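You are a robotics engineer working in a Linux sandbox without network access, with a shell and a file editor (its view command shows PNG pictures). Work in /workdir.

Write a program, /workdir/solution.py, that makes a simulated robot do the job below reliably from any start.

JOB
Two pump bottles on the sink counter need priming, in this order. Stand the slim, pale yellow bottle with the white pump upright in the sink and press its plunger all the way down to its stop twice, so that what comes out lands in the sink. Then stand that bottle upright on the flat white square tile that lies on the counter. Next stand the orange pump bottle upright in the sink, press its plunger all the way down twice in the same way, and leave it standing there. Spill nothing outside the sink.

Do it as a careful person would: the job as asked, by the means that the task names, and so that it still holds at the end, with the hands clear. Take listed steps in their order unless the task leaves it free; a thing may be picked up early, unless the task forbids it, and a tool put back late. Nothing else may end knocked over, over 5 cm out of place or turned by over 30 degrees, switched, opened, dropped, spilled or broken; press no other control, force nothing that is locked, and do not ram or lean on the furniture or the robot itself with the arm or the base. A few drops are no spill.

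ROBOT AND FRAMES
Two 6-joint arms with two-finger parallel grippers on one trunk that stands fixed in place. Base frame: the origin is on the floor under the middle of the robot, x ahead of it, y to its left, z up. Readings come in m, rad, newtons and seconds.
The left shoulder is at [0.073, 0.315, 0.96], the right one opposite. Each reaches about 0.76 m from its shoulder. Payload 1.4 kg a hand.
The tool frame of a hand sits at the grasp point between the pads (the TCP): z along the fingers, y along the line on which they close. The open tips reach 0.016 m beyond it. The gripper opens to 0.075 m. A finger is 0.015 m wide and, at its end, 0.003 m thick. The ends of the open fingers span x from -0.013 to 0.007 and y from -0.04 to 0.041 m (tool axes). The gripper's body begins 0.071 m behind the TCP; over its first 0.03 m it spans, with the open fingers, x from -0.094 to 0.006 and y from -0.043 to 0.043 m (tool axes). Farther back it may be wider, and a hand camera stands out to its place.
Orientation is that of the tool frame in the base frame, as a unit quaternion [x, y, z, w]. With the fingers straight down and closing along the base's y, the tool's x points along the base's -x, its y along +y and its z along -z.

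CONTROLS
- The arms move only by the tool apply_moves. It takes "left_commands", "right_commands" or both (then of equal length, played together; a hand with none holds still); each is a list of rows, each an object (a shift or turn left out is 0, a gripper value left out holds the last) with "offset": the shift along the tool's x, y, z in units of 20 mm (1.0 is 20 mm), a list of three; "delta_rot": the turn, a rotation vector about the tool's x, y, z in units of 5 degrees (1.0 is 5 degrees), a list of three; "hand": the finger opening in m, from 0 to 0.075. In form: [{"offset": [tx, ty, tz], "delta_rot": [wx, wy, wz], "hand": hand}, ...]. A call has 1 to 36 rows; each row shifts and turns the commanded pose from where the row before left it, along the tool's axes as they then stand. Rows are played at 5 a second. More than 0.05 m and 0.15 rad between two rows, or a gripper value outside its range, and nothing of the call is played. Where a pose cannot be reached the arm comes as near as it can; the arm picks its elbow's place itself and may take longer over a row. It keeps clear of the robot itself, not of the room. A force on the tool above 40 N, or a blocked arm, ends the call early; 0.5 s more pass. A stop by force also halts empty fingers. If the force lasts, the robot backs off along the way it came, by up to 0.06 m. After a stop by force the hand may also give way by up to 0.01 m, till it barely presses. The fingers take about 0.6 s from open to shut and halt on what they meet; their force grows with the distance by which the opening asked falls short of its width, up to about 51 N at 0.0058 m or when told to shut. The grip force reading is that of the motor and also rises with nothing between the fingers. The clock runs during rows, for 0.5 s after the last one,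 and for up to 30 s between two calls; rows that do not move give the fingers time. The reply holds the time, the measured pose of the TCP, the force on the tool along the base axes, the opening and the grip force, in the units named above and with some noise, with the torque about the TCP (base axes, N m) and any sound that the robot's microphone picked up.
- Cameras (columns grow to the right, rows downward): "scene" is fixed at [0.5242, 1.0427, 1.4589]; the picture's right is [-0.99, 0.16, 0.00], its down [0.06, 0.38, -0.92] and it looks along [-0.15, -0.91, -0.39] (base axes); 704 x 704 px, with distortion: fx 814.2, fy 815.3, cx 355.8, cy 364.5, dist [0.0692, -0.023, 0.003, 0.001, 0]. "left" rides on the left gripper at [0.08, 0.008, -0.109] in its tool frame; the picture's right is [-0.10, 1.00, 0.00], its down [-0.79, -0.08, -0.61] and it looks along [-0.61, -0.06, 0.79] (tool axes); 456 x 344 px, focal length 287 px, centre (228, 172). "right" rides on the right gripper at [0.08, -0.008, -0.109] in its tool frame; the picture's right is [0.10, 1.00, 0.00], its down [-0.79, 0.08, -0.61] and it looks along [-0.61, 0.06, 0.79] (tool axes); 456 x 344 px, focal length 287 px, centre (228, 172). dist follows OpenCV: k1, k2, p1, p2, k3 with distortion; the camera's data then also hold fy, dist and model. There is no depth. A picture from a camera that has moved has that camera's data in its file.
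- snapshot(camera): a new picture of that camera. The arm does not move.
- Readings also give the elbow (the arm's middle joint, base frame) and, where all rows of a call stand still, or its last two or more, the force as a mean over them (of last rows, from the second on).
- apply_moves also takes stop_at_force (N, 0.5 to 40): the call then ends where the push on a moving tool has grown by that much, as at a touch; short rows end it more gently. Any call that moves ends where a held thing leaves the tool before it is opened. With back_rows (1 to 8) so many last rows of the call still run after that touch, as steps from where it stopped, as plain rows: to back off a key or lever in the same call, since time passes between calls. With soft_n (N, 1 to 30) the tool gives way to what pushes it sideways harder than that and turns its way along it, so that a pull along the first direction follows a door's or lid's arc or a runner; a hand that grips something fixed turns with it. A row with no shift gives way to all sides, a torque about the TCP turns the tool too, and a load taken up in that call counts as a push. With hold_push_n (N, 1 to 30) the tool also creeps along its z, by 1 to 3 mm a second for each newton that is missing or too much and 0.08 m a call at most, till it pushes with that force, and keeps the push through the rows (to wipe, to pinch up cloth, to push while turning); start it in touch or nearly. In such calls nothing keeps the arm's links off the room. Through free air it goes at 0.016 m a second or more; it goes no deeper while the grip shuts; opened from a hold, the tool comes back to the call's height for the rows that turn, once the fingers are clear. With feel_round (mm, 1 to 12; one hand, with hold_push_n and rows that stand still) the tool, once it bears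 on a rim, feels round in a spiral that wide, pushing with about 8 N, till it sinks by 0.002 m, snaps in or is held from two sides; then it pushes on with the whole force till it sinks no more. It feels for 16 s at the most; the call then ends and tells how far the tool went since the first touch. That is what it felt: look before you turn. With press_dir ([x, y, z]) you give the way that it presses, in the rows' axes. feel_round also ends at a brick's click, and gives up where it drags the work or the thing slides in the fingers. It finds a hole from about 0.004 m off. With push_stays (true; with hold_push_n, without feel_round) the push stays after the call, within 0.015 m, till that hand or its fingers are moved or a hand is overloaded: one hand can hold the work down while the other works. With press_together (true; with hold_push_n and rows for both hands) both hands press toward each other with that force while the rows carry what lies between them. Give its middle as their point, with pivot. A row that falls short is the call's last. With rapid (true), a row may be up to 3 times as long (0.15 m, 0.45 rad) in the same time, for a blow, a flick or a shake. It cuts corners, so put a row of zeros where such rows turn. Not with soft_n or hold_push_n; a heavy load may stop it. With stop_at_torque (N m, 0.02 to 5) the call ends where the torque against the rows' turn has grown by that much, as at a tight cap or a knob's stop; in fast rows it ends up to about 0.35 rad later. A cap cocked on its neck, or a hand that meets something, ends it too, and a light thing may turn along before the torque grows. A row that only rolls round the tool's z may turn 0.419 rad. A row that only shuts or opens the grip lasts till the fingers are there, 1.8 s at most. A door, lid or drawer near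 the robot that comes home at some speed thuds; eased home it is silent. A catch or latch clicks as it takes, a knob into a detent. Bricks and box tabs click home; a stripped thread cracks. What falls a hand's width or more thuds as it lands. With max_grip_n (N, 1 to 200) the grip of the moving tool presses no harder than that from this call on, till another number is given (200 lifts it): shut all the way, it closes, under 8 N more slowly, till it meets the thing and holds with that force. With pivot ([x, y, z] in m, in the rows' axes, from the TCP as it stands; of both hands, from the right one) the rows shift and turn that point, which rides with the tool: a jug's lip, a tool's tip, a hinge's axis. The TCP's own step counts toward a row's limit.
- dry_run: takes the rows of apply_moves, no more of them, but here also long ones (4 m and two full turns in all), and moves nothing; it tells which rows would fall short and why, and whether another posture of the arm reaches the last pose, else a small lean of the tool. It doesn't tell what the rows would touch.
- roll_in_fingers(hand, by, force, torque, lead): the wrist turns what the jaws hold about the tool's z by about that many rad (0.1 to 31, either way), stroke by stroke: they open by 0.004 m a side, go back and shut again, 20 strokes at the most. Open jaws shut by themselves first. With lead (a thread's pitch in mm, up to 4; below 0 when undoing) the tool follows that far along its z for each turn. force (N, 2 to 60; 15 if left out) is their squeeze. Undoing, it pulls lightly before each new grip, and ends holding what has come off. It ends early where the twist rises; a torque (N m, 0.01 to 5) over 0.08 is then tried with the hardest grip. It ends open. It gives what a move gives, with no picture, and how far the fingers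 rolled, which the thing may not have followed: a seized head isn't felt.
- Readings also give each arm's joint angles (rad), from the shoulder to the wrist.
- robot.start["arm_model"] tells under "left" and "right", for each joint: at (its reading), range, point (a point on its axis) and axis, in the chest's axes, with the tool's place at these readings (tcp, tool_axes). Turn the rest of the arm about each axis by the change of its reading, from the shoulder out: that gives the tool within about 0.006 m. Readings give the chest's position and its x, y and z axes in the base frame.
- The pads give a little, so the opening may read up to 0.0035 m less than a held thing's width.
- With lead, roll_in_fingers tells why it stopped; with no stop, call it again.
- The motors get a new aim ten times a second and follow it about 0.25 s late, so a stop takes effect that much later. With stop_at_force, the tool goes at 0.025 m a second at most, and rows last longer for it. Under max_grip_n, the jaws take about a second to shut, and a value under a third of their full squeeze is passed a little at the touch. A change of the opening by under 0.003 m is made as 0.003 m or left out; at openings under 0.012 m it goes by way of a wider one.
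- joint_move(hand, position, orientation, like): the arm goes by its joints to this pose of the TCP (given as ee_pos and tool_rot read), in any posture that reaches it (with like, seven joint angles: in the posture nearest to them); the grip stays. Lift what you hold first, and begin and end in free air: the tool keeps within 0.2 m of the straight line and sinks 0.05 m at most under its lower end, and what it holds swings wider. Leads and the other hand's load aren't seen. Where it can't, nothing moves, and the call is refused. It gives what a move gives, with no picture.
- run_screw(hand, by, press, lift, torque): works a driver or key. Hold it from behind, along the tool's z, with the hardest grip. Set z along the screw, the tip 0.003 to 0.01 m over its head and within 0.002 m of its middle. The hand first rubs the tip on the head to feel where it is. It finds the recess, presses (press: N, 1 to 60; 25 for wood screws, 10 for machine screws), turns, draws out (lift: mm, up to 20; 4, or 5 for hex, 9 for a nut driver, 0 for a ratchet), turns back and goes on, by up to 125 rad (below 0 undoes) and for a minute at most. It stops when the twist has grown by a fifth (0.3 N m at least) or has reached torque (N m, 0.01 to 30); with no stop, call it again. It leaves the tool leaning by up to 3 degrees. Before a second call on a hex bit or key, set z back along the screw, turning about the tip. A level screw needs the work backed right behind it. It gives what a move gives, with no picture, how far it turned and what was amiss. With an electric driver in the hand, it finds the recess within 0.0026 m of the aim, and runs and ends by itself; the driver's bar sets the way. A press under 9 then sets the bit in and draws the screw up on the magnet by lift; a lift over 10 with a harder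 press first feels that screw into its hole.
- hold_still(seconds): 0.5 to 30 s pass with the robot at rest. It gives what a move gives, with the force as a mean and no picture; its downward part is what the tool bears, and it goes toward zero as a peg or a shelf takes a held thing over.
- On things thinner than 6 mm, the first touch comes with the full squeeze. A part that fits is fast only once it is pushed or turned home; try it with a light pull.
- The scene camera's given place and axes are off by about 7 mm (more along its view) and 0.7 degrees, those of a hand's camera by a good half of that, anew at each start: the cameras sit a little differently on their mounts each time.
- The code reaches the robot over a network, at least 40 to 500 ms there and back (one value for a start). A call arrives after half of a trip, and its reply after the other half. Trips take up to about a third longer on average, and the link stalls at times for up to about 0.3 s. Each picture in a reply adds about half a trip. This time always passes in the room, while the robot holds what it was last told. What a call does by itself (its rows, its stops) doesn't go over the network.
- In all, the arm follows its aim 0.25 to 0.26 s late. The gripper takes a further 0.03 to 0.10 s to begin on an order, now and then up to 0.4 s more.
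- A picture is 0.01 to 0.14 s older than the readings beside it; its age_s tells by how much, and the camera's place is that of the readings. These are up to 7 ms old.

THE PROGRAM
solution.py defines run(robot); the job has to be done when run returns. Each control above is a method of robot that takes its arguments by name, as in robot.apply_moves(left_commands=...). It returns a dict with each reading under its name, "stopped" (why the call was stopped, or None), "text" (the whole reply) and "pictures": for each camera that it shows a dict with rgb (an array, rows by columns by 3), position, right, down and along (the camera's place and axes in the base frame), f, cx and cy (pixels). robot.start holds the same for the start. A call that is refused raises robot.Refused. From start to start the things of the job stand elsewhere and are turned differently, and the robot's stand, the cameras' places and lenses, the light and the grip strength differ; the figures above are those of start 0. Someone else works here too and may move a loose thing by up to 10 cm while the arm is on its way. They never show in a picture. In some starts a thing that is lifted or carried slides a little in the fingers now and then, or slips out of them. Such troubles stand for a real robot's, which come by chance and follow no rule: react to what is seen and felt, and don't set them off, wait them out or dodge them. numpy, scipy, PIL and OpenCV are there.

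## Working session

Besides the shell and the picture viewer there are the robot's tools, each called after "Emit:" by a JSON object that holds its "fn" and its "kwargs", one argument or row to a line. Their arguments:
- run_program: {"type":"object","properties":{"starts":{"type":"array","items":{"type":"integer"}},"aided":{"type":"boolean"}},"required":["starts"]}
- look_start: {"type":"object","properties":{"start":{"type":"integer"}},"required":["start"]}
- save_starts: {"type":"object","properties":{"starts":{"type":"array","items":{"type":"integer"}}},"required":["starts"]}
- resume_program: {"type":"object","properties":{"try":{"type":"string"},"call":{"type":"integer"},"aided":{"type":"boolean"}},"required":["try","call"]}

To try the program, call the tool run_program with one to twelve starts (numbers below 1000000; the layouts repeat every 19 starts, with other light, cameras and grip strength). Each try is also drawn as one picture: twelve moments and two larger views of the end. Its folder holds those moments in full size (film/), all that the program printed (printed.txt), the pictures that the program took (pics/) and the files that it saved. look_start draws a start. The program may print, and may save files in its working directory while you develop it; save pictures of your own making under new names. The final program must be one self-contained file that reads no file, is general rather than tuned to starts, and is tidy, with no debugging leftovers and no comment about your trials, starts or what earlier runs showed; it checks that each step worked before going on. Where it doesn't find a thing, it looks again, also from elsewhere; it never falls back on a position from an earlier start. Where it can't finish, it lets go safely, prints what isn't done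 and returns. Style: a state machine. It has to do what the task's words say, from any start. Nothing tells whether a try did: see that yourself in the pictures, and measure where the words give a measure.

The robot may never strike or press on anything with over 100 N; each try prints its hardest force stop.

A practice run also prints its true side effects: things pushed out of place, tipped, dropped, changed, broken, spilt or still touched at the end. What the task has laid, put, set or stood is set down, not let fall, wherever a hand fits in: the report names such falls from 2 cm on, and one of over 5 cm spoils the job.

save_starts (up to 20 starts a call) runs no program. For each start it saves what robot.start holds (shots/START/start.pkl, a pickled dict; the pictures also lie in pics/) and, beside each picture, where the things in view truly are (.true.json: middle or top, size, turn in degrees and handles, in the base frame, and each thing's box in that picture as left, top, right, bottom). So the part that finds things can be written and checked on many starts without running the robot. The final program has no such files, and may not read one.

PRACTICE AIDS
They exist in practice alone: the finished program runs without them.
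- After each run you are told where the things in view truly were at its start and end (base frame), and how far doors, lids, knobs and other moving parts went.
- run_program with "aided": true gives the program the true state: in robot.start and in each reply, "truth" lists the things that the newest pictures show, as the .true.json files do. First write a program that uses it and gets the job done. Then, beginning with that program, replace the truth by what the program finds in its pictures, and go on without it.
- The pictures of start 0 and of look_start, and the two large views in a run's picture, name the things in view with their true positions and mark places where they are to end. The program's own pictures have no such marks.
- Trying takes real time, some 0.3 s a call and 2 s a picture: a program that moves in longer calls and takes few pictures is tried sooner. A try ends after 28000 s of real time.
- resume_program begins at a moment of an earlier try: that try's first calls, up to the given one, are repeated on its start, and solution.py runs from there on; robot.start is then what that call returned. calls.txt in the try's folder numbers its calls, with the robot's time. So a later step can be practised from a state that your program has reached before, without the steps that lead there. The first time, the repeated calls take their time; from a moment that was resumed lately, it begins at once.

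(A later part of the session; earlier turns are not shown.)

Emit:
{"fn": "run_program", "kwargs": {
  "starts": [76,81,84,87,89,91,92,93,94],
  "aided": true
}}

```text
start 76: the program ran to its end; ended at 177 s after 127 calls; force stops 0; side effects: cleanser is still touched; cleanser pump is still touched; picture: runs/014_start76/film.png
truly, at the start (base frame, m): cleanser bottle middle [0.46, 0.509, 0.966], turned -67.0 degrees; care sink top [0.695, 0.14, 0.724], turned -90.0 degrees; cleanser bottle pump middle [0.458, 0.508, 1.079], slid to -0.0 (shut 0.0, open 0.013); white swatch tile middle [0.492, -0.261, 0.884], turned -127.0 degrees; shower oil bottle middle [0.49, -0.043, 0.969], turned 42.0 degrees; shower oil bottle pump middle [0.491, -0.044, 1.084], slid to -0.0 (shut 0.0, open 0.013); toothbrush middle [0.53, -0.48, 0.889], turned 0.0 degrees; dental drawer middle [0.608, -0.36, 0.747], slid to 0.0 (shut 0.0, open 0.366); nail brush middle [0.56, 0.614, 0.893], turned -75.0 degrees; measuring beaker middle [0.66, -0.126, 0.935], turned -90.0 degrees; white electric toothbrush middle [0.7, -0.39, 0.994], turned -90.0 degrees; rolled face cloth middle [0.558, -0.63, 0.899]; soap drawer middle [0.608, 0.635, 0.747], slid to 0.0 (shut 0.0, open 0.366); thermometer stand middle [0.64, 0.694, 0.925], turned -90.0 degrees; bath thermometer key middle [0.628, 0.694, 1.027], slid to -0.0 (shut 0.0, open 0.003); bath thermometer middle [0.64, 0.694, 0.98], turned -90.0 degrees
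truly, at the end (base frame, m): cleanser bottle middle [0.473, 0.147, 0.991], turned -124.0 degrees; care sink top [0.695, 0.14, 0.724], turned -90.0 degrees; cleanser bottle pump middle [0.479, 0.139, 1.1], slid to 0.0022 (shut 0.0, open 0.013); white swatch tile middle [0.492, -0.261, 0.884], turned -127.0 degrees; shower oil bottle middle [0.49, -0.043, 0.969], turned 42.0 degrees; measuring beaker middle [0.66, -0.126, 0.935], turned -90.0 degrees
truly, parts that move: cleanser bottle pump slides from 0 (shut) to 13 (open) mm: -0 at the start, -0 to 13 on the way, 2.2 at the end; shower oil bottle pump slides from 0 (shut) to 13 (open) mm: -0 at the start, -0 to -0 on the way, -0 at the end; dental drawer slides from 0 (shut) to 366 (open) mm: 0 at the start, 0 to 0 on the way, 0 at the end; soap drawer slides from 0 (shut) to 366 (open) mm: 0 at the start, 0 to 0 on the way, 0 at the end; bath thermometer key slides from 0 (shut) to 3 (open) mm: -0 at the start, -0 to -0 on the way, -0 at the end; sensor soap dispenser switch turns from 0 (shut) to 56 (open) degrees: -0 at the start, -0 to -0 on the way, -0 at the end; wax warmer heat dial turns from 0 (shut) to 180 (open) degrees: 0 at the start, 0 to 0 on the way, 0 at the end; swan neck tap heat knob turns from 0 (shut) to 90 (open) degrees: 0 at the start, 0 to 0 on the way, 0 at the end
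10:11 12:12 10:11 12:9 16:12 CRASH UnboundLocalError("cannot access local variable 'steps' where it is not associated with a value") [('run', 1338), ('run', 1309), ('run', 873), ('carry', 969), ('route', 1140)]

start 81: the program ran to its end; ended at 422 s after 235 calls; force stops 0; side effects: none; picture: runs/014_start81/film.png
truly, at the start (base frame, m): cleanser bottle middle [0.636, 0.273, 0.966], turned -72.0 degrees; cleanser bottle pump middle [0.634, 0.272, 1.079], slid to -0.0 (shut 0.0, open 0.013); white swatch tile middle [0.583, -0.47, 0.884], turned 26.0 degrees; shower oil bottle middle [0.484, -0.157, 0.969], turned 60.0 degrees; shower oil bottle pump middle [0.486, -0.158, 1.084], slid to -0.0 (shut 0.0, open 0.013); nail brush middle [0.536, 0.4, 0.893], turned -75.0 degrees; measuring beaker middle [0.636, -0.34, 0.935], turned -90.0 degrees; thermometer stand middle [0.616, 0.48, 0.925], turned -90.0 degrees; bath thermometer key middle [0.604, 0.48, 1.027], slid to -0.0 (shut 0.0, open 0.003); bath thermometer middle [0.616, 0.48, 0.98], turned -90.0 degrees; soap drawer middle [0.608, 0.485, 0.747], slid to 0.0 (shut 0.0, open 0.366); dental drawer middle [0.608, -0.51, 0.747], slid to 0.0 (shut 0.0, open 0.366); toothbrush middle [0.53, -0.63, 0.889], turned 0.0 degrees; white electric toothbrush middle [0.7, -0.54, 0.994], turned -90.0 degrees; sensor soap dispenser middle [0.786, 0.36, 0.977], turned -90.0 degrees
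truly, at the end (base frame, m): cleanser bottle middle [0.569, -0.462, 0.974], turned -142.0 degrees; cleanser bottle pump middle [0.568, -0.461, 1.087], slid to -0.0 (shut 0.0, open 0.013); white swatch tile middle [0.583, -0.47, 0.884], turned 26.0 degrees; shower oil bottle middle [0.59, -0.142, 0.813], turned 87.0 degrees; shower oil bottle pump middle [0.592, -0.142, 0.928], slid to -0.0 (shut 0.0, open 0.013); nail brush middle [0.536, 0.4, 0.893], turned -75.0 degrees; bath thermometer key middle [0.604, 0.48, 1.027], slid to -0.0 (shut 0.0, open 0.003); bath thermometer middle [0.616, 0.48, 0.98], turned -90.0 degrees; measuring beaker middle [0.636, -0.34, 0.935], turned -90.0 degrees; thermometer stand middle [0.616, 0.48, 0.925], turned -90.0 degrees
truly, parts that move: cleanser bottle pump slides from 0 (shut) to 13 (open) mm: -0 at the start, -0 to 13 on the way, -0 at the end; shower oil bottle pump slides from 0 (shut) to 13 (open) mm: -0 at the start, -0 to 13 on the way, -0 at the end; bath thermometer key slides from 0 (shut) to 3 (open) mm: -0 at the start, -0 to -0 on the way, -0 at the end; soap drawer slides from 0 (shut) to 366 (open) mm: 0 at the start, 0 to 0 on the way, 0 at the end; dental drawer slides from 0 (shut) to 366 (open) mm: 0 at the start, 0 to 0 on the way, 0 at the end; sensor soap dispenser switch turns from 0 (shut) to 56 (open) degrees: -0 at the start, -0 to -0 on the way, -0 at the end; swan neck tap heat knob turns from 0 (shut) to 90 (open) degrees: 0 at the start, 0 to 0 on the way, 0 at the end; wax warmer lid turns from 0 (shut) to 100 (open) degrees: -0 at the start, -0 to -0 on the way, -0 at the end
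10:7 17:13 10:11 12:9 16:13 PICK: the orange bottle slid in the fingers
10:6 17:13 10:8 15:13

start 84: the program ran to its end; ended at 351 s after 205 calls; force stops 0; side effects: none; picture: runs/014_start84/film.png
truly, at the start (base frame, m): cleanser bottle middle [0.451, 0.228, 0.966], turned -152.0 degrees; cleanser bottle pump middle [0.45, 0.23, 1.079], slid to -0.0 (shut 0.0, open 0.013); white swatch tile middle [0.452, -0.391, 0.884], turned -32.0 degrees; shower oil bottle middle [0.453, -0.152, 0.969], turned -34.0 degrees; shower oil bottle pump middle [0.452, -0.154, 1.084], slid to -0.0 (shut 0.0, open 0.013); nail brush middle [0.51, 0.439, 0.893], turned -75.0 degrees; measuring beaker middle [0.61, -0.301, 0.935], turned -90.0 degrees; soap drawer middle [0.558, 0.485, 0.747], slid to 0.0 (shut 0.0, open 0.366); dental drawer middle [0.558, -0.51, 0.747], slid to 0.0 (shut 0.0, open 0.366); thermometer stand middle [0.59, 0.519, 0.925], turned -90.0 degrees; toothbrush middle [0.48, -0.63, 0.889], turned 0.0 degrees; bath thermometer key middle [0.578, 0.519, 1.027], slid to -0.0 (shut 0.0, open 0.003); bath thermometer middle [0.59, 0.519, 0.98], turned -90.0 degrees; white electric toothbrush middle [0.65, -0.54, 0.994], turned -90.0 degrees
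truly, at the end (base frame, m): cleanser bottle middle [0.454, -0.384, 0.974], turned 150.0 degrees; cleanser bottle pump middle [0.455, -0.383, 1.087], slid to -0.0 (shut 0.0, open 0.013); white swatch tile middle [0.452, -0.391, 0.884], turned -32.0 degrees; shower oil bottle middle [0.543, -0.142, 0.813], turned -36.0 degrees; shower oil bottle pump middle [0.542, -0.144, 0.928], slid to -0.0 (shut 0.0, open 0.013); nail brush middle [0.51, 0.439, 0.893], turned -75.0 degrees; bath thermometer key middle [0.578, 0.519, 1.027], slid to -0.0 (shut 0.0, open 0.003); measuring beaker middle [0.61, -0.301, 0.935], turned -90.0 degrees; bath thermometer middle [0.59, 0.519, 0.98], turned -90.0 degrees; thermometer stand middle [0.59, 0.519, 0.925], turned -90.0 degrees
truly, parts that move: cleanser bottle pump slides from 0 (shut) to 13 (open) mm: -0 at the start, -0 to 13 on the way, -0 at the end; shower oil bottle pump slides from 0 (shut) to 13 (open) mm: -0 at the start, -0 to 13 on the way, -0 at the end; soap drawer slides from 0 (shut) to 366 (open) mm: 0 at the start, 0 to 0 on the way, 0 at the end; dental drawer slides from 0 (shut) to 366 (open) mm: 0 at the start, 0 to 0 on the way, 0 at the end; bath thermometer key slides from 0 (shut) to 3 (open) mm: -0 at the start, -0 to -0 on the way, -0 at the end; sensor soap dispenser switch turns from 0 (shut) to 56 (open) degrees: -0 at the start, -0 to -0 on the way, -0 at the end; swan neck tap heat knob turns from 0 (shut) to 90 (open) degrees: 0 at the start, 0 to 0 on the way, 0 at the end; swan neck tap lever turns from 0 (shut) to 60 (open) degrees: 0 at the start, 0 to 0 on the way, 0 at the end
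10:7 16:11 17:14 10:8 14:10 17:13 10:7 16:14 10:7 16:14

start 87: the program ran to its end; ended at 369 s after 258 calls; force stops 0; side effects: none; picture: runs/014_start87/film.png
truly, at the start (base frame, m): cleanser bottle middle [0.597, 0.368, 0.966], turned -134.0 degrees; cleanser bottle pump middle [0.596, 0.369, 1.079], slid to -0.0 (shut 0.0, open 0.013); white swatch tile middle [0.442, -0.312, 0.884], turned -97.0 degrees; shower oil bottle middle [0.411, -0.081, 0.969], turned -97.0 degrees; shower oil bottle pump middle [0.409, -0.081, 1.084], slid to -0.0 (shut 0.0, open 0.013); nail brush middle [0.51, 0.466, 0.893], turned -75.0 degrees; measuring beaker middle [0.61, -0.274, 0.935], turned -90.0 degrees; soap drawer middle [0.558, 0.485, 0.747], slid to 0.0 (shut 0.0, open 0.366); dental drawer middle [0.558, -0.51, 0.747], slid to 0.0 (shut 0.0, open 0.366); thermometer stand middle [0.59, 0.546, 0.925], turned -90.0 degrees; bath thermometer middle [0.59, 0.546, 0.98], turned -90.0 degrees; white electric toothbrush key middle [0.636, -0.54, 0.98], slid to -0.0 (shut 0.0, open 0.002); white electric toothbrush middle [0.65, -0.54, 0.994], turned -90.0 degrees
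truly, at the end (base frame, m): cleanser bottle middle [0.431, -0.312, 0.974], turned 150.0 degrees; cleanser bottle pump middle [0.432, -0.31, 1.087], slid to -0.0 (shut 0.0, open 0.013); white swatch tile middle [0.442, -0.312, 0.884], turned -97.0 degrees; shower oil bottle middle [0.54, -0.143, 0.813], turned -111.0 degrees; shower oil bottle pump middle [0.538, -0.142, 0.928], slid to -0.0 (shut 0.0, open 0.013); nail brush middle [0.51, 0.466, 0.893], turned -75.0 degrees; measuring beaker middle [0.61, -0.274, 0.935], turned -90.0 degrees; bath thermometer middle [0.59, 0.546, 0.98], turned -90.0 degrees
truly, parts that move: cleanser bottle pump slides from 0 (shut) to 13 (open) mm: -0 at the start, -0 to 13 on the way, -0 at the end; shower oil bottle pump slides from 0 (shut) to 13 (open) mm: -0 at the start, -0 to 13 on the way, -0 at the end; soap drawer slides from 0 (shut) to 366 (open) mm: 0 at the start, 0 to 0 on the way, 0 at the end; dental drawer slides from 0 (shut) to 366 (open) mm: 0 at the start, 0 to 0 on the way, 0 at the end; white electric toothbrush key slides from 0 (shut) to 2 (open) mm: -0 at the start, -0 to -0 on the way, -0 at the end; bath thermometer key slides from 0 (shut) to 3 (open) mm: -0 at the start, -0 to -0 on the way, -0 at the end; sensor soap dispenser switch turns from 0 (shut) to 56 (open) degrees: -0 at the start, -0 to -0 on the way, -0 at the end; wax warmer heat dial turns from 0 (shut) to 180 (open) degrees: 0 at the start, 0 to 0 on the way, 0 at the end
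10:7 16:12 17:13 10:9 14:10 17:13 PICK: the pale yellow bottle slid in the fingers
10:7 17:13 10:7 16:14

start 89: the program ran to its end; ended at 265 s after 186 calls; force stops 0; side effects: lotion tipped; lotion on the floor; lotion was dropped, not set down; picture: runs/014_start89/film.png
truly, at the start (base frame, m): cleanser bottle middle [0.646, 0.312, 0.966], turned -145.0 degrees; care sink top [0.695, 0.04, 0.724], turned -90.0 degrees; cleanser bottle pump middle [0.645, 0.313, 1.079], slid to -0.0 (shut 0.0, open 0.013); white swatch tile middle [0.535, -0.408, 0.884], turned -10.0 degrees; shower oil bottle middle [0.466, -0.238, 0.969], turned -84.0 degrees; shower oil bottle pump middle [0.464, -0.238, 1.084], slid to -0.0 (shut 0.0, open 0.013); nail brush middle [0.542, 0.45, 0.893], turned -75.0 degrees; thermometer stand middle [0.622, 0.53, 0.925], turned -90.0 degrees; measuring beaker middle [0.642, -0.29, 0.935], turned -90.0 degrees; bath thermometer key middle [0.61, 0.53, 1.027], slid to -0.0 (shut 0.0, open 0.003); soap drawer middle [0.608, 0.535, 0.747], slid to 0.0 (shut 0.0, open 0.366); bath thermometer middle [0.622, 0.53, 0.98], turned -90.0 degrees; toothbrush middle [0.53, -0.58, 0.889], turned 0.0 degrees; dental drawer middle [0.608, -0.46, 0.747], slid to 0.0 (shut 0.0, open 0.366); white electric toothbrush key middle [0.686, -0.49, 0.98], slid to -0.0 (shut 0.0, open 0.002); sensor soap dispenser middle [0.786, 0.41, 0.977], turned -90.0 degrees
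truly, at the end (base frame, m): cleanser bottle middle [0.522, -0.403, 0.974], turned 148.0 degrees; care sink top [0.695, 0.04, 0.724], turned -90.0 degrees; cleanser bottle pump middle [0.523, -0.401, 1.087], slid to -0.0 (shut 0.0, open 0.013); white swatch tile middle [0.535, -0.408, 0.884], turned -11.0 degrees; nail brush middle [0.542, 0.45, 0.893], turned -75.0 degrees
truly, parts that move: cleanser bottle pump slides from 0 (shut) to 13 (open) mm: -0 at the start, -0 to 13 on the way, -0 at the end; shower oil bottle pump slides from 0 (shut) to 13 (open) mm: -0 at the start, -0 to -0 on the way, -0 at the end; bath thermometer key slides from 0 (shut) to 3 (open) mm: -0 at the start, -0 to -0 on the way, -0 at the end; soap drawer slides from 0 (shut) to 366 (open) mm: 0 at the start, 0 to 0 on the way, 0 at the end; dental drawer slides from 0 (shut) to 366 (open) mm: 0 at the start, 0 to 0 on the way, 0 at the end; white electric toothbrush key slides from 0 (shut) to 2 (open) mm: -0 at the start, -0 to -0 on the way, -0 at the end; sensor soap dispenser switch turns from 0 (shut) to 56 (open) degrees: -0 at the start, -0 to -0 on the way, -0 at the end; swan neck tap heat knob turns from 0 (shut) to 90 (open) degrees: 0 at the start, 0 to 0 on the way, 0 at the end
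10:6 17:13 10:8 15:13 PICK: the orange bottle is not seen in the fingers
RECOVER: the orange bottle is not seen in the fingers
RECOVER: the orange bottle is not seen in the fingers
RECOVER: the orange bottle is not seen in the fingers
RECOVER: the orange bottle is not seen in the fingers
RECOVER: the right arm was stopped: stopped in row 3 (right hand): the held thing left the tool; the commanded pose is now the measured one
Not done: the orange bottle, pumped 0 of 2 times, is to end in the sink.

start 91: the program ran to its end; ended at 687 s after 377 calls; force stops 0; side effects: none; picture: runs/014_start91/film.png
truly, at the start (base frame, m): cleanser bottle middle [0.444, 0.497, 0.966], turned -114.0 degrees; cleanser bottle pump middle [0.442, 0.498, 1.079], slid to -0.0 (shut 0.0, open 0.013); white swatch tile middle [0.46, -0.288, 0.884], turned 168.0 degrees; shower oil bottle middle [0.443, -0.082, 0.969], turned -32.0 degrees; shower oil bottle pump middle [0.442, -0.084, 1.084], slid to -0.0 (shut 0.0, open 0.013); nail brush middle [0.51, 0.512, 0.893], turned -75.0 degrees; soap drawer middle [0.558, 0.535, 0.747], slid to 0.0 (shut 0.0, open 0.366); thermometer stand middle [0.59, 0.592, 0.925], turned -90.0 degrees; wax pot middle [0.52, 0.77, 0.925], turned -90.0 degrees; measuring beaker middle [0.61, -0.228, 0.935], turned -90.0 degrees; dental drawer middle [0.558, -0.46, 0.747], slid to 0.0 (shut 0.0, open 0.366); bath thermometer key middle [0.578, 0.592, 1.027], slid to -0.0 (shut 0.0, open 0.003); toothbrush middle [0.48, -0.58, 0.889], turned 0.0 degrees; bath thermometer middle [0.59, 0.592, 0.98], turned -90.0 degrees; white electric toothbrush middle [0.65, -0.49, 0.994], turned -90.0 degrees
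truly, at the end (base frame, m): cleanser bottle middle [0.466, -0.28, 0.974], turned -172.0 degrees; cleanser bottle pump middle [0.466, -0.278, 1.087], slid to -0.0 (shut 0.0, open 0.013); white swatch tile middle [0.46, -0.288, 0.884], turned 168.0 degrees; shower oil bottle middle [0.543, -0.099, 0.813], turned -40.0 degrees; shower oil bottle pump middle [0.542, -0.101, 0.928], slid to -0.0 (shut 0.0, open 0.013); nail brush middle [0.51, 0.512, 0.893], turned -75.0 degrees; measuring beaker middle [0.61, -0.228, 0.935], turned -90.0 degrees; bath thermometer key middle [0.578, 0.592, 1.027], slid to -0.0 (shut 0.0, open 0.003); bath thermometer middle [0.59, 0.592, 0.98], turned -90.0 degrees
truly, parts that move: cleanser bottle pump slides from 0 (shut) to 13 (open) mm: -0 at the start, -0 to 13 on the way, -0 at the end; shower oil bottle pump slides from 0 (shut) to 13 (open) mm: -0 at the start, -0 to 13 on the way, -0 at the end; soap drawer slides from 0 (shut) to 366 (open) mm: 0 at the start, 0 to 0 on the way, 0 at the end; dental drawer slides from 0 (shut) to 366 (open) mm: 0 at the start, 0 to 0 on the way, 0 at the end; bath thermometer key slides from 0 (shut) to 3 (open) mm: -0 at the start, -0 to -0 on the way, -0 at the end; sensor soap dispenser switch turns from 0 (shut) to 56 (open) degrees: -0 at the start, -0 to -0 on the way, -0 at the end; wax warmer heat dial turns from 0 (shut) to 180 (open) degrees: 0 at the start, 0 to 0 on the way, 0 at the end; wax warmer lid turns from 0 (shut) to 100 (open) degrees: -0 at the start, -0 to -0 on the way, -0 at the end
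10:8 14:13 10:8 15:13 PICK: the right hand does not get to its place
PICK: the right hand does not get to its place
PICK: the right hand does not get to its place
PICK: the right hand does not get to its place
PICK: the right hand does not get to its place
PICK: the right hand does not get to its place
PICK: the right hand does not get to its place
PICK: the right hand does not get to its place
10:11 12:8 16:12 10:8 14:14

start 92: the program ran to its end; ended at 291 s after 207 calls; force stops 0; side effects: none; picture: runs/014_start92/film.png
truly, at the start (base frame, m): cleanser bottle middle [0.465, 0.186, 0.966], turned -91.0 degrees; cleanser bottle pump middle [0.463, 0.186, 1.079], slid to -0.0 (shut 0.0, open 0.013); white swatch tile middle [0.491, -0.496, 0.884], turned -128.0 degrees; shower oil bottle middle [0.421, -0.215, 0.969], turned 40.0 degrees; shower oil bottle pump middle [0.422, -0.217, 1.084], slid to -0.0 (shut 0.0, open 0.013); nail brush middle [0.51, 0.4, 0.893], turned -75.0 degrees; measuring beaker middle [0.61, -0.34, 0.935], turned -90.0 degrees; soap drawer middle [0.558, 0.435, 0.747], slid to 0.0 (shut 0.0, open 0.366); thermometer stand middle [0.59, 0.48, 0.925], turned -90.0 degrees; bath thermometer key middle [0.578, 0.48, 1.027], slid to -0.0 (shut 0.0, open 0.003); bath thermometer middle [0.59, 0.48, 0.98], turned -90.0 degrees; dental drawer middle [0.558, -0.56, 0.747], slid to 0.0 (shut 0.0, open 0.366); toothbrush middle [0.48, -0.68, 0.889], turned 0.0 degrees
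truly, at the end (base frame, m): cleanser bottle middle [0.477, -0.488, 0.974], turned -159.0 degrees; cleanser bottle pump middle [0.477, -0.486, 1.087], slid to -0.0 (shut 0.0, open 0.013); white swatch tile middle [0.491, -0.496, 0.884], turned -128.0 degrees; shower oil bottle middle [0.543, -0.192, 0.813], turned 43.0 degrees; shower oil bottle pump middle [0.544, -0.194, 0.928], slid to -0.0 (shut 0.0, open 0.013); nail brush middle [0.51, 0.4, 0.893], turned -75.0 degrees; bath thermometer key middle [0.578, 0.48, 1.027], slid to -0.0 (shut 0.0, open 0.003); bath thermometer middle [0.59, 0.48, 0.98], turned -90.0 degrees; measuring beaker middle [0.61, -0.34, 0.935], turned -90.0 degrees; thermometer stand middle [0.59, 0.48, 0.925], turned -90.0 degrees
truly, parts that move: cleanser bottle pump slides from 0 (shut) to 13 (open) mm: -0 at the start, -0 to 13 on the way, -0 at the end; shower oil bottle pump slides from 0 (shut) to 13 (open) mm: -0 at the start, -0 to 13 on the way, -0 at the end; soap drawer slides from 0 (shut) to 366 (open) mm: 0 at the start, 0 to 0 on the way, 0 at the end; bath thermometer key slides from 0 (shut) to 3 (open) mm: -0 at the start, -0 to -0 on the way, -0 at the end; dental drawer slides from 0 (shut) to 366 (open) mm: 0 at the start, 0 to 0 on the way, 0 at the end; sensor soap dispenser switch turns from 0 (shut) to 56 (open) degrees: -0 at the start, -0 to -0 on the way, -0 at the end; swan neck tap heat knob turns from 0 (shut) to 90 (open) degrees: 0 at the start, 0 to 0 on the way, 0 at the end; swan neck tap lever turns from 0 (shut) to 60 (open) degrees: 0 at the start, 0 to 0 on the way, 0 at the end
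10:6 17:13 10:7 16:12 10:8 15:12 10:8 15:12 17:13

start 93: the program ran to its end; ended at 268 s after 204 calls; force stops 0; side effects: none; picture: runs/014_start93/film.png
truly, at the start (base frame, m): cleanser bottle middle [0.447, 0.132, 0.966], turned 95.0 degrees; cleanser bottle pump middle [0.449, 0.132, 1.079], slid to -0.0 (shut 0.0, open 0.013); white swatch tile middle [0.54, -0.437, 0.884], turned 13.0 degrees; shower oil bottle middle [0.442, -0.176, 0.969], turned -108.0 degrees; shower oil bottle pump middle [0.44, -0.175, 1.084], slid to -0.0 (shut 0.0, open 0.013); nail brush middle [0.51, 0.428, 0.893], turned -75.0 degrees; measuring beaker middle [0.61, -0.312, 0.935], turned -90.0 degrees; soap drawer middle [0.558, 0.485, 0.747], slid to 0.0 (shut 0.0, open 0.366); dental drawer middle [0.558, -0.51, 0.747], slid to 0.0 (shut 0.0, open 0.366); bath thermometer key middle [0.578, 0.508, 1.027], slid to -0.0 (shut 0.0, open 0.003); bath thermometer middle [0.59, 0.508, 0.98], turned -90.0 degrees; toothbrush middle [0.48, -0.63, 0.889], turned 0.0 degrees; white electric toothbrush middle [0.65, -0.54, 0.994], turned -90.0 degrees
truly, at the end (base frame, m): cleanser bottle middle [0.534, -0.42, 0.974], turned 39.0 degrees; cleanser bottle pump middle [0.535, -0.421, 1.087], slid to -0.0 (shut 0.0, open 0.013); white swatch tile middle [0.54, -0.437, 0.884], turned 13.0 degrees; shower oil bottle middle [0.541, -0.149, 0.813], turned -110.0 degrees; shower oil bottle pump middle [0.539, -0.148, 0.928], slid to -0.0 (shut 0.0, open 0.013); nail brush middle [0.51, 0.428, 0.893], turned -75.0 degrees; bath thermometer key middle [0.578, 0.508, 1.027], slid to -0.0 (shut 0.0, open 0.003); bath thermometer middle [0.59, 0.508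, 0.98], turned -90.0 degrees; measuring beaker middle [0.61, -0.312, 0.935], turned -90.0 degrees; thermometer stand middle [0.59, 0.508, 0.925], turned -90.0 degrees
truly, parts that move: cleanser bottle pump slides from 0 (shut) to 13 (open) mm: -0 at the start, -0 to 13 on the way, -0 at the end; shower oil bottle pump slides from 0 (shut) to 13 (open) mm: -0 at the start, -0 to 13 on the way, -0 at the end; soap drawer slides from 0 (shut) to 366 (open) mm: 0 at the start, 0 to 0 on the way, 0 at the end; dental drawer slides from 0 (shut) to 366 (open) mm: 0 at the start, 0 to 0 on the way, 0 at the end; bath thermometer key slides from 0 (shut) to 3 (open) mm: -0 at the start, -0 to -0 on the way, -0 at the end; swan neck tap heat knob turns from 0 (shut) to 90 (open) degrees: 0 at the start, 0 to 0 on the way, 0 at the end; swan neck tap lever turns from 0 (shut) to 60 (open) degrees: 0 at the start, 0 to 0 on the way, 0 at the end; sensor soap dispenser switch turns from 0 (shut) to 56 (open) degrees: -0 at the start, -0 to -0 on the way, -0 at the end
10:7 17:13 10:6 17:13 10:8 15:14 10:8 14:12 16:14

start 94: the program ran to its end; ended at 297 s after 205 calls; force stops 0; side effects: none; picture: runs/014_start94/film.png
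truly, at the start (base frame, m): cleanser bottle middle [0.596, 0.349, 0.966], turned 163.0 degrees; cleanser bottle pump middle [0.596, 0.351, 1.079], slid to -0.0 (shut 0.0, open 0.013); white swatch tile middle [0.49, -0.462, 0.884], turned -9.0 degrees; shower oil bottle middle [0.483, -0.143, 0.969], turned 163.0 degrees; shower oil bottle pump middle [0.484, -0.141, 1.084], slid to -0.0 (shut 0.0, open 0.013); nail brush middle [0.52, 0.4, 0.893], turned -75.0 degrees; measuring beaker middle [0.62, -0.34, 0.935], turned -90.0 degrees; thermometer stand middle [0.6, 0.48, 0.925], turned -90.0 degrees; bath thermometer key middle [0.588, 0.48, 1.027], slid to -0.0 (shut 0.0, open 0.003); bath thermometer middle [0.6, 0.48, 0.98], turned -90.0 degrees; wax pot middle [0.57, 0.72, 0.925], turned -90.0 degrees; soap drawer middle [0.608, 0.485, 0.747], slid to 0.0 (shut 0.0, open 0.366); dental drawer middle [0.608, -0.51, 0.747], slid to 0.0 (shut 0.0, open 0.366); toothbrush middle [0.53, -0.63, 0.889], turned 0.0 degrees; white electric toothbrush middle [0.7, -0.54, 0.994], turned -90.0 degrees
truly, at the end (base frame, m): cleanser bottle middle [0.486, -0.459, 0.974], turned 86.0 degrees; cleanser bottle pump middle [0.488, -0.459, 1.087], slid to -0.0 (shut 0.0, open 0.013); white swatch tile middle [0.49, -0.462, 0.884], turned -9.0 degrees; shower oil bottle middle [0.587, -0.14, 0.813], turned 155.0 degrees; shower oil bottle pump middle [0.588, -0.138, 0.928], slid to -0.0 (shut 0.0, open 0.013); nail brush middle [0.52, 0.4, 0.893], turned -75.0 degrees; bath thermometer key middle [0.588, 0.48, 1.027], slid to -0.0 (shut 0.0, open 0.003); bath thermometer middle [0.6, 0.48, 0.98], turned -90.0 degrees; measuring beaker middle [0.62, -0.34, 0.935],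 turned -90.0 degrees; thermometer stand middle [0.6, 0.48, 0.925], turned -90.0 degrees
truly, parts that move: cleanser bottle pump slides from 0 (shut) to 13 (open) mm: -0 at the start, -0 to 13 on the way, -0 at the end; shower oil bottle pump slides from 0 (shut) to 13 (open) mm: -0 at the start, -0 to 13 on the way, -0 at the end; bath thermometer key slides from 0 (shut) to 3 (open) mm: -0 at the start, -0 to -0 on the way, -0 at the end; soap drawer slides from 0 (shut) to 366 (open) mm: 0 at the start, 0 to 0 on the way, 0 at the end; dental drawer slides from 0 (shut) to 366 (open) mm: 0 at the start, 0 to 0 on the way, 0 at the end; sensor soap dispenser switch turns from 0 (shut) to 56 (open) degrees: -0 at the start, -0 to -0 on the way, -0 at the end; wax warmer heat dial turns from 0 (shut) to 180 (open) degrees: 0 at the start, 0 to 0 on the way, 0 at the end; wax warmer lid turns from 0 (shut) to 100 (open) degrees: -0 at the start, -0 to -0 on the way, -0 at the end
10:5 17:12 10:7 16:12 10:7 16:13 10:8 15:12
```

```bash
cd /workdir/dev && cat ds.py lg.py pi.py && python audit.py 014
```

```text
import pickle,glob,numpy as np,re,sys,cv2,functools
sys.path[:0]=['/workdir/dev']
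from scipy.spatial.transform import Rotation as Rot
from vw import sheet
from fake import layout
@functools.lru_cache(4)
def log(r): return pickle.load(open(f'/workdir/runs/{r}/log.pkl','rb'))
def runs(pat=''): return [p.split('/')[-2] for p in sorted(glob.glob('/workdir/runs/*/log.pkl')) if int(p.split('/')[-2][:3])>=7 and re.search(pat,p.split('/')[-2])]
def snaps(rp='',tp=''):
    for r in runs(rp):
        for i,e in enumerate(log(r)):
            if e['kind']=='snap' and e['cam']!='scene' and re.search(tp,e['cam']+' '+e['tag']):
                e=dict(e,run=r,i=i,pic=e['r']['pictures'][e['cam']],id=f"{r[:3]}_{r[9:]}:{i}")
                e['pos']=np.array(e['reading'][e['cam']+'_ee_pos']);e['rot']=Rot.from_quat(e['reading'][e['cam']+'_tool_rot']).as_matrix()
                e['sink_true']=sink(r);yield e
@functools.lru_cache(None)
def sink(r): return np.array(layout(int(r[9:])%19)['care sink']['top'][:2])
def bottle(e,yellow):
    n='cleanser bottle' if yellow else 'shower oil bottle';T=e['truth']
    if n not in T: return None,None
    ax=-np.array(T[n+' pump']['axis']) if n+' pump' in T else np.array([0,0,1.]);ax=ax/np.linalg.norm(ax)
    return np.array(T[n]['centre'])-ax*T[n]['size'][2]/2,ax
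def label(im,t): im=np.ascontiguousarray(im);cv2.putText(im,t,(4,14),0,.45,(0,255,255));return im
import types
S=types.ModuleType('S');sys.modules['S']=S
exec(compile(''.join(open(f).read() for f in sorted(glob.glob('/workdir/src/*.py'))),'/tmp/cat.py','exec'),S.__dict__);open('/tmp/cat.py','w').write(''.join(open(f).read() for f in sorted(glob.glob('/workdir/src/*.py'))))
SX={}
def raw(e): return S.View(e['pic'],e['pos'],e['rot'],e['reading'][e['cam']+'_gripper_width'])
@functools.lru_cache(None)
def calib(r,side):
    vs=[raw(e) for e in snaps(r+'$',side+' (survey|calibrate)')][:4]
    m=S.measure_mount(vs);z=np.zeros(3)
    for v in vs: v.correct(np.eye(3),z,m)
    k=S.measure_skew(vs,np.eye(3));c=S.find_counter([v.correct(k,z,m) for v in vs])
    SX[r,side]=c[0]
    return k,(.88-c[1])*S.UP,m
def view(e): return raw(e).correct(*((e['skew'],e['offset'],e['mount']) if e.get('mount') is not None and e['mount'].any() else calib(e['run'],e['cam'])))
def canvas(v,k=1,g=1): return cv2.resize((255*(v.rgb/255)**g).astype(np.uint8)[:,:,::-1],None,fx=k,fy=k,interpolation=cv2.INTER_CUBIC)
def dots(im,px,k=1,col=(255,0,255),r=0):
    for p in px.reshape(-1,2): cv2.circle(im,tuple(np.round(((p+.5)*k-.5).clip(-9999,9999)).astype(int)),r,col,-1)
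def line(im,px,k=1,col=(255,0,255),closed=False): cv2.polylines(im,[np.round(((px+.5)*k-.5).clip(-9999,9999)*16).astype(np.int32)],closed,col,1,cv2.LINE_AA,4)
import pickle,sys,numpy as np,re
from scipy.spatial.transform import Rotation as Rot
L=pickle.load(open('runs/'+sys.argv[1]+'/log.pkl','rb'));pat=sys.argv[2] if len(sys.argv)>2 else ''
lo,hi=(int(sys.argv[3]),int(sys.argv[4])) if len(sys.argv)>3 else (0,9999)
f=lambda v,k=1000,d=0:'['+' '.join(f'{x*k:.{d}f}' for x in v)+']'
for i,e in enumerate(L):
    if e['kind']!='move' or not re.search(pat,e['tag']) or not lo<=i<=hi: continue
    r=e['r'];s=e['side'];p=np.array(r[s+'_ee_pos']);R=Rot.from_quat(r[s+'_tool_rot']).as_matrix()
    o=f"{i} {r['t']} {s[0]} {e['tag'][-22:]} p{f(p)} e{f(p-e['aim'][0])} r{f(Rot.from_matrix(e['aim'][1].T@R).as_rotvec(),57.3,1)} L{e['load']:.1f} w{r[s+'_gripper_width']*1000:.1f}"
    n='cleanser bottle' if 'yellow' in e.get('bottle','') else 'shower oil bottle'
    T=e['truth']
    if n in T and n+' pump' in T:
        ax=-np.array(T[n+' pump']['axis']);c=np.array(T[n]['centre']);h=T[n]['size'][2]
        o+=f" | foot{f(c-ax*h/2)} ax{f(ax[:2],57.3)} col-tcp{f(c+ax*(h/2-.006)-p)} pump{T[n+' pump']['now']*1000:.1f}"
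    if 'press' in e['tag']: o+=f" Fz{r[s+'_wrist_force'][2]}"
    extra=[f'{k}:{v}' for k,v in r.items() if not re.match('left|right|chest|t$|text|truth|pictures',k) and v]
    print(o,*extra)
import sys,pickle,numpy as np,cv2,re
sys.path.insert(0,'/workdir/dev');from vw import sheet
ims=[];k=float(sys.argv[1]);cols=int(sys.argv[2])
for a in sys.argv[3:]:
    r,ids=a.split(':');r=r.replace('_','_start')
    L=pickle.load(open(f'runs/{r}/log.pkl','rb'))
    for i in map(int,ids.split(',')):
        e=L[i];im=e['r']['pictures'][e['cam']]['rgb'][::-1,::-1,::-1].copy()
        im=cv2.resize(im,None,fx=k,fy=k,interpolation=cv2.INTER_CUBIC)
        cv2.putText(im,f"{r[9:]} {i} {e['cam'][0]} {e['tag']}",(4,14),0,.5,(0,255,255));ims.append(im)
sheet(ims,cols,'v/a.png')
76 [10.7, 13.0] out2.2 lean0 [] out0.0 lean0 tile[-25 415] w27,26,30 rel1,1 cpu25
81 [13.0, 13.0] out0.0 lean0 [13.0, 13.0] out1.0 lean0 tile[-14   8] w27,27,28,27 rel1,1,2,1 cpu41
84 [13.0, 13.0] out2.7 lean0 [13.0, 13.0] out0.0 lean0 tile[2 7] w27,29,27 rel1,0,1 cpu33
87 [13.0, 13.0] out2.6 lean0 [13.0, 13.0] out0.0 lean0 tile[-11   0] w27,26,26,29,27 rel1,1,2,1,2 cpu55
89 [13.0, 13.0] out0.1 lean0 [] out0.0 lean0 tile[-13   5] w27,29,27 rel1,2 MOVED showe 149 look/withdraw/grip [-238. -427.   -1.] cpu36
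91 [13.0, 13.0] out1.2 lean0 [13.0, 13.0] out0.0 lean0 tile[6 8] w26,30,27 rel1,1,2 cpu81
92 [13.0, 13.0] out0.0 lean0 [13.0, 13.0] out0.6 lean0 tile[-14   8] w26,27,31 rel1,2,1 cpu36
93 [13.0, 13.0] out0.0 lean0 [13.0, 13.0] out0.0 lean0 tile[-6 17] w27,27,27 rel2,1,2 cpu34
94 [13.0, 13.0] out2.3 lean0 [13.0, 13.0] out0.0 lean0 tile[-4  3] w30,26,27 rel1,1,1 cpu33
```

```bash
cd /workdir && python dev/lg.py 014_start89 '' 128 152 | cut -c1-220; python - <<'E'
import pickle
L=pickle.load(open('runs/014_start89/log.pkl','rb'))
print([(i,e['tag']) for i,e in enumerate(L) if e['kind']=='snap' and 120<i<152])
E
```

```text
128 192.9 l approach/park/move p[259 300 1105] e[-2 0 -0] r[0.1 -0.1 0.2] L0.0 w75.0 | foot[466 -238 880] ax[-0 -0] col-tcp[207 -538 -53] pump-0.0
129 193.7 r approach/park/move p[258 -270 1101] e[1 0 -3] r[-0.1 0.0 0.2] L0.0 w74.9 | foot[466 -238 880] ax[-0 -0] col-tcp[208 32 -49] pump-0.0
130 195.1 r approach/move p[338 -257 1087] e[-2 1 1] r[0.0 -0.2 0.1] L0.0 w74.9 | foot[466 -238 880] ax[-0 -0] col-tcp[128 19 -35] pump-0.0
132 197.2 r approach/move p[415 -244 1063] e[-3 1 -4] r[0.1 0.5 0.1] L0.0 w74.9 | foot[466 -238 880] ax[-0 -0] col-tcp[51 6 -11] pump-0.0
134 199.6 r pick/move p[465 -237 1049] e[-3 1 -3] r[0.1 0.5 0.2] L0.0 w74.9 | foot[466 -238 880] ax[-0 -0] col-tcp[1 -1 3] pump-0.0
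135 200.8 r pick/settle p[468 -239 1052] e[1 -0 -0] r[0.0 -0.1 0.1] L0.0 w74.9 | foot[466 -238 880] ax[-0 -0] col-tcp[-2 1 0] pump-0.0
137 203.3 r pick/grip p[470 -238 1053] e[2 1 1] r[-0.2 -0.5 -0.1] L0.0 w27.2 | foot[466 -239 880] ax[-0 1] col-tcp[-3 1 -1] pump-0.0
138 205.0 r pick/move p[475 -237 1094] e[6 2 8] r[-0.1 -2.7 -0.0] L3.3 w20.8 | foot[466 -238 880] ax[-0 -0] col-tcp[-9 -1 -42] pump-0.0
140 207.4 r recover/move p[476 -236 1101] e[1 1 -3] r[-0.1 -0.6 -0.1] L3.3 w20.6 | foot[468 -238 886] ax[-1 -0] col-tcp[-9 -2 -43] pump-0.0
142 209.3 r recover/move p[476 -236 1110] e[1 0 -1] r[0.1 -1.0 0.1] L3.3 w20.5 | foot[474 -238 895] ax[-2 -0] col-tcp[-8 -2 -43] pump-0.0
144 211.2 r recover/move p[478 -235 1122] e[1 0 1] r[-0.0 -1.1 -0.0] L3.3 w20.5 | foot[478 -237 907] ax[-3 -0] col-tcp[-8 -2 -43] pump-0.0
146 213.5 r recover/move p[478 -236 1132] e[1 -0 0] r[0.0 -0.6 -0.0] L3.3 w20.5 | foot[481 -237 917] ax[-3 -0] col-tcp[-7 -2 -43] pump-0.0
148 216.1 r recover/move p[482 -234 1155] e[4 1 13] r[-0.1 -3.2 0.2] L3.3 w0.0 | foot[282 -367 27] ax[-50 28] col-tcp[-351 -50 -1126] pump-0.0 stopped:stopped in row 3 (right hand): the held thing left the tool; the comm
149 217.7 r look/withdraw/grip p[482 -234 1155] e[0 -0 0] r[0.0 0.0 0.0] L0.0 w75.0 | foot[42 -704 27] ax[-49 -30] col-tcp[-587 -561 -1128] pump-0.0
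150 220.5 r k/withdraw/retire/move p[262 -267 1099] e[4 3 -1] r[-0.2 -0.7 -0.2] L0.0 w75.0 | foot[42 -704 27] ax[-49 -30] col-tcp[-366 -528 -1072] pump-0.0
151 222.4 r /look_toward/park/move p[256 -343 1102] e[1 2 -2] r[0.1 -0.1 -0.4] L0.0 w75.0 | foot[42 -704 27] ax[-49 -30] col-tcp[-361 -452 -1075] pump-0.0
[(122, 'set_down/sight_bottle/look'), (125, 'look/look_toward/look'), (127, 'look/look_toward/look'), (131, 'approach/sight_bottle/look'), (133, 'approach/sight_bottle/look'), (136, 'pick/sight_bottle/look'), (139, 'pick/check_hold/look'), (141, 'recover/check_hold/look'), (143, 'recover/check_hold/look'), (145, 'recover/check_hold/look'), (147, 'recover/check_hold/look')]
```

```bash
cd /workdir && python dev/lg.py 014_start81 'pick|carry' | cut -c1-200 | tail -32; echo; python dev/lg.py 014_start87 'pick|carry' | cut -c1-200 | sed -n 5,36p
```

```text
27 56.0 l pick/settle p[637 275 1044] e[-0 0 2] r[-0.1 -0.2 0.1] L0.0 w74.9 | foot[636 273 880] ax[-0 -0] col-tcp[-1 -2 3] pump-0.0
28 57.6 l pick/settle p[637 275 1044] e[-0 -0 1] r[0.0 -0.2 0.0] L0.0 w74.9 | foot[636 273 880] ax[-0 -0] col-tcp[-1 -2 3] pump-0.0
30 59.8 l pick/move p[639 275 1040] e[-1 -2 -1] r[0.0 0.1 0.0] L0.0 w74.9 | foot[636 273 880] ax[-0 -0] col-tcp[-3 -2 6] pump-0.0
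31 61.5 l pick/settle p[639 275 1042] e[0 -2 0] r[0.1 -0.2 -0.0] L0.0 w74.9 | foot[636 273 880] ax[-0 -0] col-tcp[-3 -2 4] pump-0.0
32 63.0 l pick/settle p[640 277 1042] e[1 -0 1] r[0.1 -0.2 -0.0] L0.0 w74.9 | foot[636 273 880] ax[-0 -0] col-tcp[-4 -4 4] pump-0.0
34 66.5 l pick/grip p[640 277 1042] e[1 0 1] r[0.1 -0.2 -0.0] L0.0 w27.0 | foot[636 273 880] ax[-0 -0] col-tcp[-4 -4 5] pump-0.0
35 68.5 l pick/move p[634 276 1072] e[0 -2 -5] r[0.0 0.8 0.0] L1.7 w27.0 | foot[633 274 910] ax[-1 -0] col-tcp[-5 -2 4] pump-0.0
37 73.3 l carry/move p[579 61 1079] e[-2 2 2] r[-0.2 0.2 -0.3] L1.7 w27.0 | foot[584 55 916] ax[-3 1] col-tcp[-5 -3 4] pump-0.0
109 194.9 r pick/move p[586 52 896] e[-1 2 6] r[0.2 -0.6 0.5] L0.0 w74.9 | foot[582 53 724] ax[-0 -0] col-tcp[-4 1 -5] pump-0.0
110 196.5 r pick/settle p[587 51 894] e[1 1 5] r[-0.1 -0.6 -0.0] L0.0 w74.9 | foot[582 53 724] ax[-0 -0] col-tcp[-5 2 -4] pump-0.0
111 198.3 r pick/settle p[586 50 890] e[-0 -0 -0] r[-0.1 0.1 -0.2] L0.0 w74.9 | foot[582 53 724] ax[-0 -0] col-tcp[-4 3 1] pump-0.0
113 201.5 r pick/grip p[586 50 888] e[-0 -0 -2] r[-0.0 0.3 -0.2] L0.0 w27.0 | foot[582 53 724] ax[-0 -0] col-tcp[-4 3 4] pump-0.0
114 203.4 r pick/move p[583 49 913] e[-1 0 -12] r[0.1 1.1 -0.3] L1.7 w27.0 | foot[576 49 746] ax[1 1] col-tcp[-3 2 1] pump-0.0
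116 212.1 r carry/retire/move p[260 -278 1098] e[1 1 -1] r[0.0 -0.2 0.1] L1.7 w27.0 | foot[215 -285 940] ax[15 2] col-tcp[-2 -1 4] pump-0.0
118 218.6 r carry/move p[574 -466 1091] e[-1 -2 6] r[-0.1 -0.6 0.0] L1.7 w27.0 | foot[573 -465 928] ax[-1 -1] col-tcp[-5 -1 4] pump-0.0
140 259.3 r pick/move p[478 -161 1050] e[-4 -1 -1] r[0.3 0.4 0.2] L0.0 w74.9 | foot[484 -157 880] ax[-0 -0] col-tcp[6 4 2] pump-0.0
141 260.9 r pick/settle p[484 -159 1052] e[2 1 1] r[0.2 -0.1 0.1] L0.0 w74.9 | foot[484 -157 880] ax[-0 -0] col-tcp[0 2 -0] pump-0.0
142 262.5 r pick/settle p[484 -160 1052] e[2 1 2] r[0.3 -0.2 -0.1] L0.0 w74.9 | foot[484 -157 880] ax[-0 -0] col-tcp[0 3 -0] pump-0.0
143 264.1 r pick/settle p[484 -160 1051] e[1 0 0] r[-0.4 -0.2 0.1] L0.0 w74.9 | foot[484 -157 880] ax[-0 -0] col-tcp[0 3 1] pump-0.0
145 267.6 r pick/grip p[483 -157 1052] e[1 3 1] r[-1.1 -0.4 0.4] L0.0 w28.5 | foot[486 -158 881] ax[-1 1] col-tcp[-1 3 1] pump0.1
146 269.6 r pick/move p[482 -159 1089] e[0 1 4] r[-0.2 -0.9 0.0] L3.3 w21.3 | foot[470 -167 887] ax[1 2] col-tcp[-9 -2 -30] pump-0.0
148 272.7 r pick/stand/move p[490 -156 1098] e[-0 1 5] r[0.0 -1.0 -0.5] L3.3 w21.3 | foot[480 -159 896] ax[1 1] col-tcp[-8 -1 -30] pump-0.0
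149 274.4 r pick/stand/settle p[491 -157 1095] e[0 0 2] r[0.0 -0.2 -0.0] L3.3 w21.3 | foot[478 -160 892] ax[1 1] col-tcp[-9 -1 -31] pump-0.0
150 276.6 r pick/stand/move p[488 -158 1082] e[-2 -1 1] r[0.1 0.7 0.2] L0.0 w21.3 | foot[471 -161 881] ax[2 1] col-tcp[-10 -1 -29] pump0.3
151 277.7 r pick/stand/move p[488 -158 1081] e[-2 -1 1] r[0.1 0.8 0.1] L-0.7 w21.3 | foot[471 -161 881] ax[2 1] col-tcp[-10 -1 -28] pump1.0
152 278.9 r pick/stand/move p[488 -159 1083] e[-2 -2 1] r[-0.0 0.8 0.2] L0.0 w21.3 | foot[471 -161 881] ax[2 1] col-tcp[-10 -0 -30] pump-0.0
153 282.9 r ick/stand/release/grip p[488 -158 1083] e[-3 -1 1] r[-0.0 0.7 0.2] L0.0 w74.9 | foot[472 -161 880] ax[-0 -0] col-tcp[-16 -3 -31] pump-0.0
165 305.9 r pick/move p[467 -165 1051] e[-3 -1 0] r[0.4 0.4 0.2] L0.0 w74.9 | foot[472 -161 880] ax[-0 -0] col-tcp[5 4 1] pump-0.0
166 307.5 r pick/settle p[469 -164 1051] e[-1 -0 -0] r[-0.0 0.2 0.1] L0.0 w74.9 | foot[472 -161 880] ax[-0 -0] col-tcp[3 3 1] pump-0.0
168 311.1 r pick/grip p[471 -163 1053] e[1 1 2] r[-0.1 -0.3 -0.0] L0.0 w27.0 | foot[472 -162 880] ax[-0 1] col-tcp[1 3 -1] pump-0.0
169 313.1 r pick/move p[471 -163 1087] e[1 1 2] r[-0.2 -0.8 -0.2] L3.3 w27.0 | foot[472 -162 914] ax[-0 1] col-tcp[1 3 -1] pump-0.0
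171 317.0 r carry/move p[576 -147 1093] e[-2 0 7] r[-0.1 -0.2 -0.3] L3.3 w27.0 | foot[594 -139 921] ax[-5 -1] col-tcp[2 5 -0] pump-0.0

31 51.0 l carry/move p[547 120 1091] e[-0 2 2] r[-0.1 -0.6 -0.3] L1.7 w26.8 | foot[551 125 918] ax[-1 -1] col-tcp[2 3 -7] pump-0.0
107 147.9 l pick/move p[550 122 898] e[-2 1 2] r[-0.1 0.2 -0.1] L0.0 w75.1 | foot[551 124 724] ax[-0 -0] col-tcp[1 2 -8] pump-0.0
108 149.2 l pick/settle p[551 122 898] e[-1 1 1] r[-0.1 0.2 -0.1] L0.0 w75.1 | foot[551 124 724] ax[-0 -0] col-tcp[0 3 -7] pump-0.0
109 150.4 l pick/settle p[552 121 896] e[0 0 -1] r[-0.1 0.2 -0.1] L0.0 w75.1 | foot[551 124 724] ax[-0 -0] col-tcp[-1 3 -5] pump-0.0
111 152.9 l pick/grip p[554 120 897] e[2 -1 1] r[0.1 -0.6 0.2] L0.0 w26.5 | foot[552 131 724] ax[-0 -2] col-tcp[-2 6 -6] pump-0.0
112 154.6 l pick/move p[551 121 922] e[-0 2 -10] r[-0.1 1.0 0.2] L1.7 w19.4 | foot[535 137 730] ax[-0 -1] col-tcp[-16 12 -25] pump-0.0
114 156.9 l pick/stand/move p[569 115 931] e[1 0 5] r[-0.2 -1.0 0.5] L1.7 w19.4 | foot[559 127 740] ax[-2 -1] col-tcp[-15 11 -24] pump-0.0
115 158.1 l pick/stand/settle p[569 114 927] e[1 -0 0] r[-0.2 -0.0 -0.1] L1.7 w19.4 | foot[555 124 736] ax[-1 -0] col-tcp[-16 10 -23] pump-0.0
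116 159.9 l pick/stand/move p[566 115 914] e[-2 1 -0] r[0.1 1.2 -0.1] L0.0 w19.4 | foot[548 127 724] ax[1 -1] col-tcp[-16 10 -23] pump0.0
117 160.8 l pick/stand/move p[566 115 913] e[-2 1 1] r[0.2 1.2 0.0] L-0.7 w19.4 | foot[548 127 724] ax[1 -1] col-tcp[-16 10 -22] pump1.0
118 161.6 l pick/stand/move p[566 115 914] e[-2 1 0] r[0.1 1.1 -0.1] L0.0 w19.4 | foot[548 127 724] ax[1 -1] col-tcp[-16 10 -22] pump1.0
119 164.8 l ick/stand/release/grip p[568 114 913] e[0 -1 0] r[0.0 0.2 -0.3] L0.0 w75.1 | foot[548 127 724] ax[-0 -0] col-tcp[-20 13 -23] pump-0.0
133 188.7 l pick/move p[545 124 897] e[-4 1 0] r[-0.3 0.4 -0.1] L0.0 w75.1 | foot[548 127 724] ax[-0 -0] col-tcp[3 3 -6] pump-0.0
134 189.9 l pick/settle p[550 124 898] e[1 -0 1] r[0.3 0.0 -0.1] L0.0 w75.1 | foot[548 127 724] ax[-0 -0] col-tcp[-2 4 -7] pump-0.0
136 192.6 l pick/grip p[551 123 899] e[2 -0 2] r[0.1 -0.4 0.1] L0.0 w26.5 | foot[549 130 724] ax[-0 -1] col-tcp[-2 5 -7] pump0.1
137 194.3 l pick/move p[548 124 921] e[1 1 -11] r[-0.3 1.0 0.3] L1.7 w26.5 | foot[541 135 745] ax[2 -1] col-tcp[-1 7 -9] pump0.1
139 198.8 l carry/move p[440 140 1087] e[1 2 -2] r[-0.4 0.4 -0.2] L1.7 w26.5 | foot[434 148 912] ax[1 -1] col-tcp[-2 5 -7] pump0.0
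163 238.2 r pick/move p[431 142 1050] e[-1 1 3] r[0.1 -0.4 -0.1] L0.0 w75.1 | foot[429 145 880] ax[-0 -0] col-tcp[-2 3 -4] pump-0.0
164 239.4 r pick/settle p[432 142 1050] e[-1 1 3] r[0.2 -0.4 0.0] L0.0 w75.1 | foot[429 145 880] ax[-0 -0] col-tcp[-3 3 -3] pump-0.0
165 240.7 r pick/settle p[431 142 1048] e[-1 1 1] r[-0.3 -0.1 0.1] L0.0 w75.1 | foot[429 145 880] ax[-0 -0] col-tcp[-2 3 -2] pump-0.0
166 241.9 r pick/settle p[431 142 1048] e[-1 1 1] r[-0.2 -0.0 0.1] L0.0 w75.1 | foot[429 145 880] ax[-0 -0] col-tcp[-2 3 -2] pump-0.0
168 244.4 r pick/grip p[432 141 1048] e[0 -0 0] r[-0.1 0.0 -0.2] L0.0 w28.6 | foot[417 157 882] ax[5 -5] col-tcp[-2 2 0] pump2.6
169 246.1 r pick/move p[431 142 1087] e[-1 -0 5] r[-0.1 -0.6 -0.2] L1.7 w28.6 | foot[419 157 921] ax[4 -5] col-tcp[-1 2 -0] pump2.6
171 252.4 r carry/retire/move p[246 -223 1098] e[1 1 -1] r[0.2 -0.3 -0.2] L1.7 w28.6 | foot[184 -227 945] ax[21 2] col-tcp[-2 1 1] pump2.2
173 257.2 r carry/move p[437 -309 1083] e[-3 2 -4] r[0.2 0.6 -0.0] L1.7 w28.6 | foot[433 -310 920] ax[-0 1] col-tcp[-4 1 3] pump2.1
194 288.0 r pick/move p[408 -86 1049] e[-3 -1 -2] r[0.1 0.6 0.2] L0.0 w74.5 | foot[411 -81 880] ax[-0 -0] col-tcp[3 5 3] pump-0.0
195 289.2 r pick/settle p[411 -84 1050] e[-0 1 -1] r[0.0 -0.1 -0.1] L0.0 w74.5 | foot[411 -81 880] ax[-0 -0] col-tcp[-0 3 2] pump-0.0
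197 291.5 r pick/grip p[413 -82 1053] e[2 2 2] r[0.0 -0.5 -0.1] L0.0 w27.2 | foot[412 -82 880] ax[-0 1] col-tcp[-1 2 -1] pump0.0
198 293.1 r pick/move p[412 -82 1087] e[-0 2 1] r[-0.3 -0.6 0.0] L3.3 w27.2 | foot[410 -82 914] ax[-0 1] col-tcp[-2 2 -1] pump0.0
200 297.3 r carry/move p[547 -139 1092] e[-1 2 4] r[-0.2 -0.7 -0.1] L3.3 w27.2 | foot[545 -138 919] ax[-0 -0] col-tcp[-2 1 -1] pump-0.0
```

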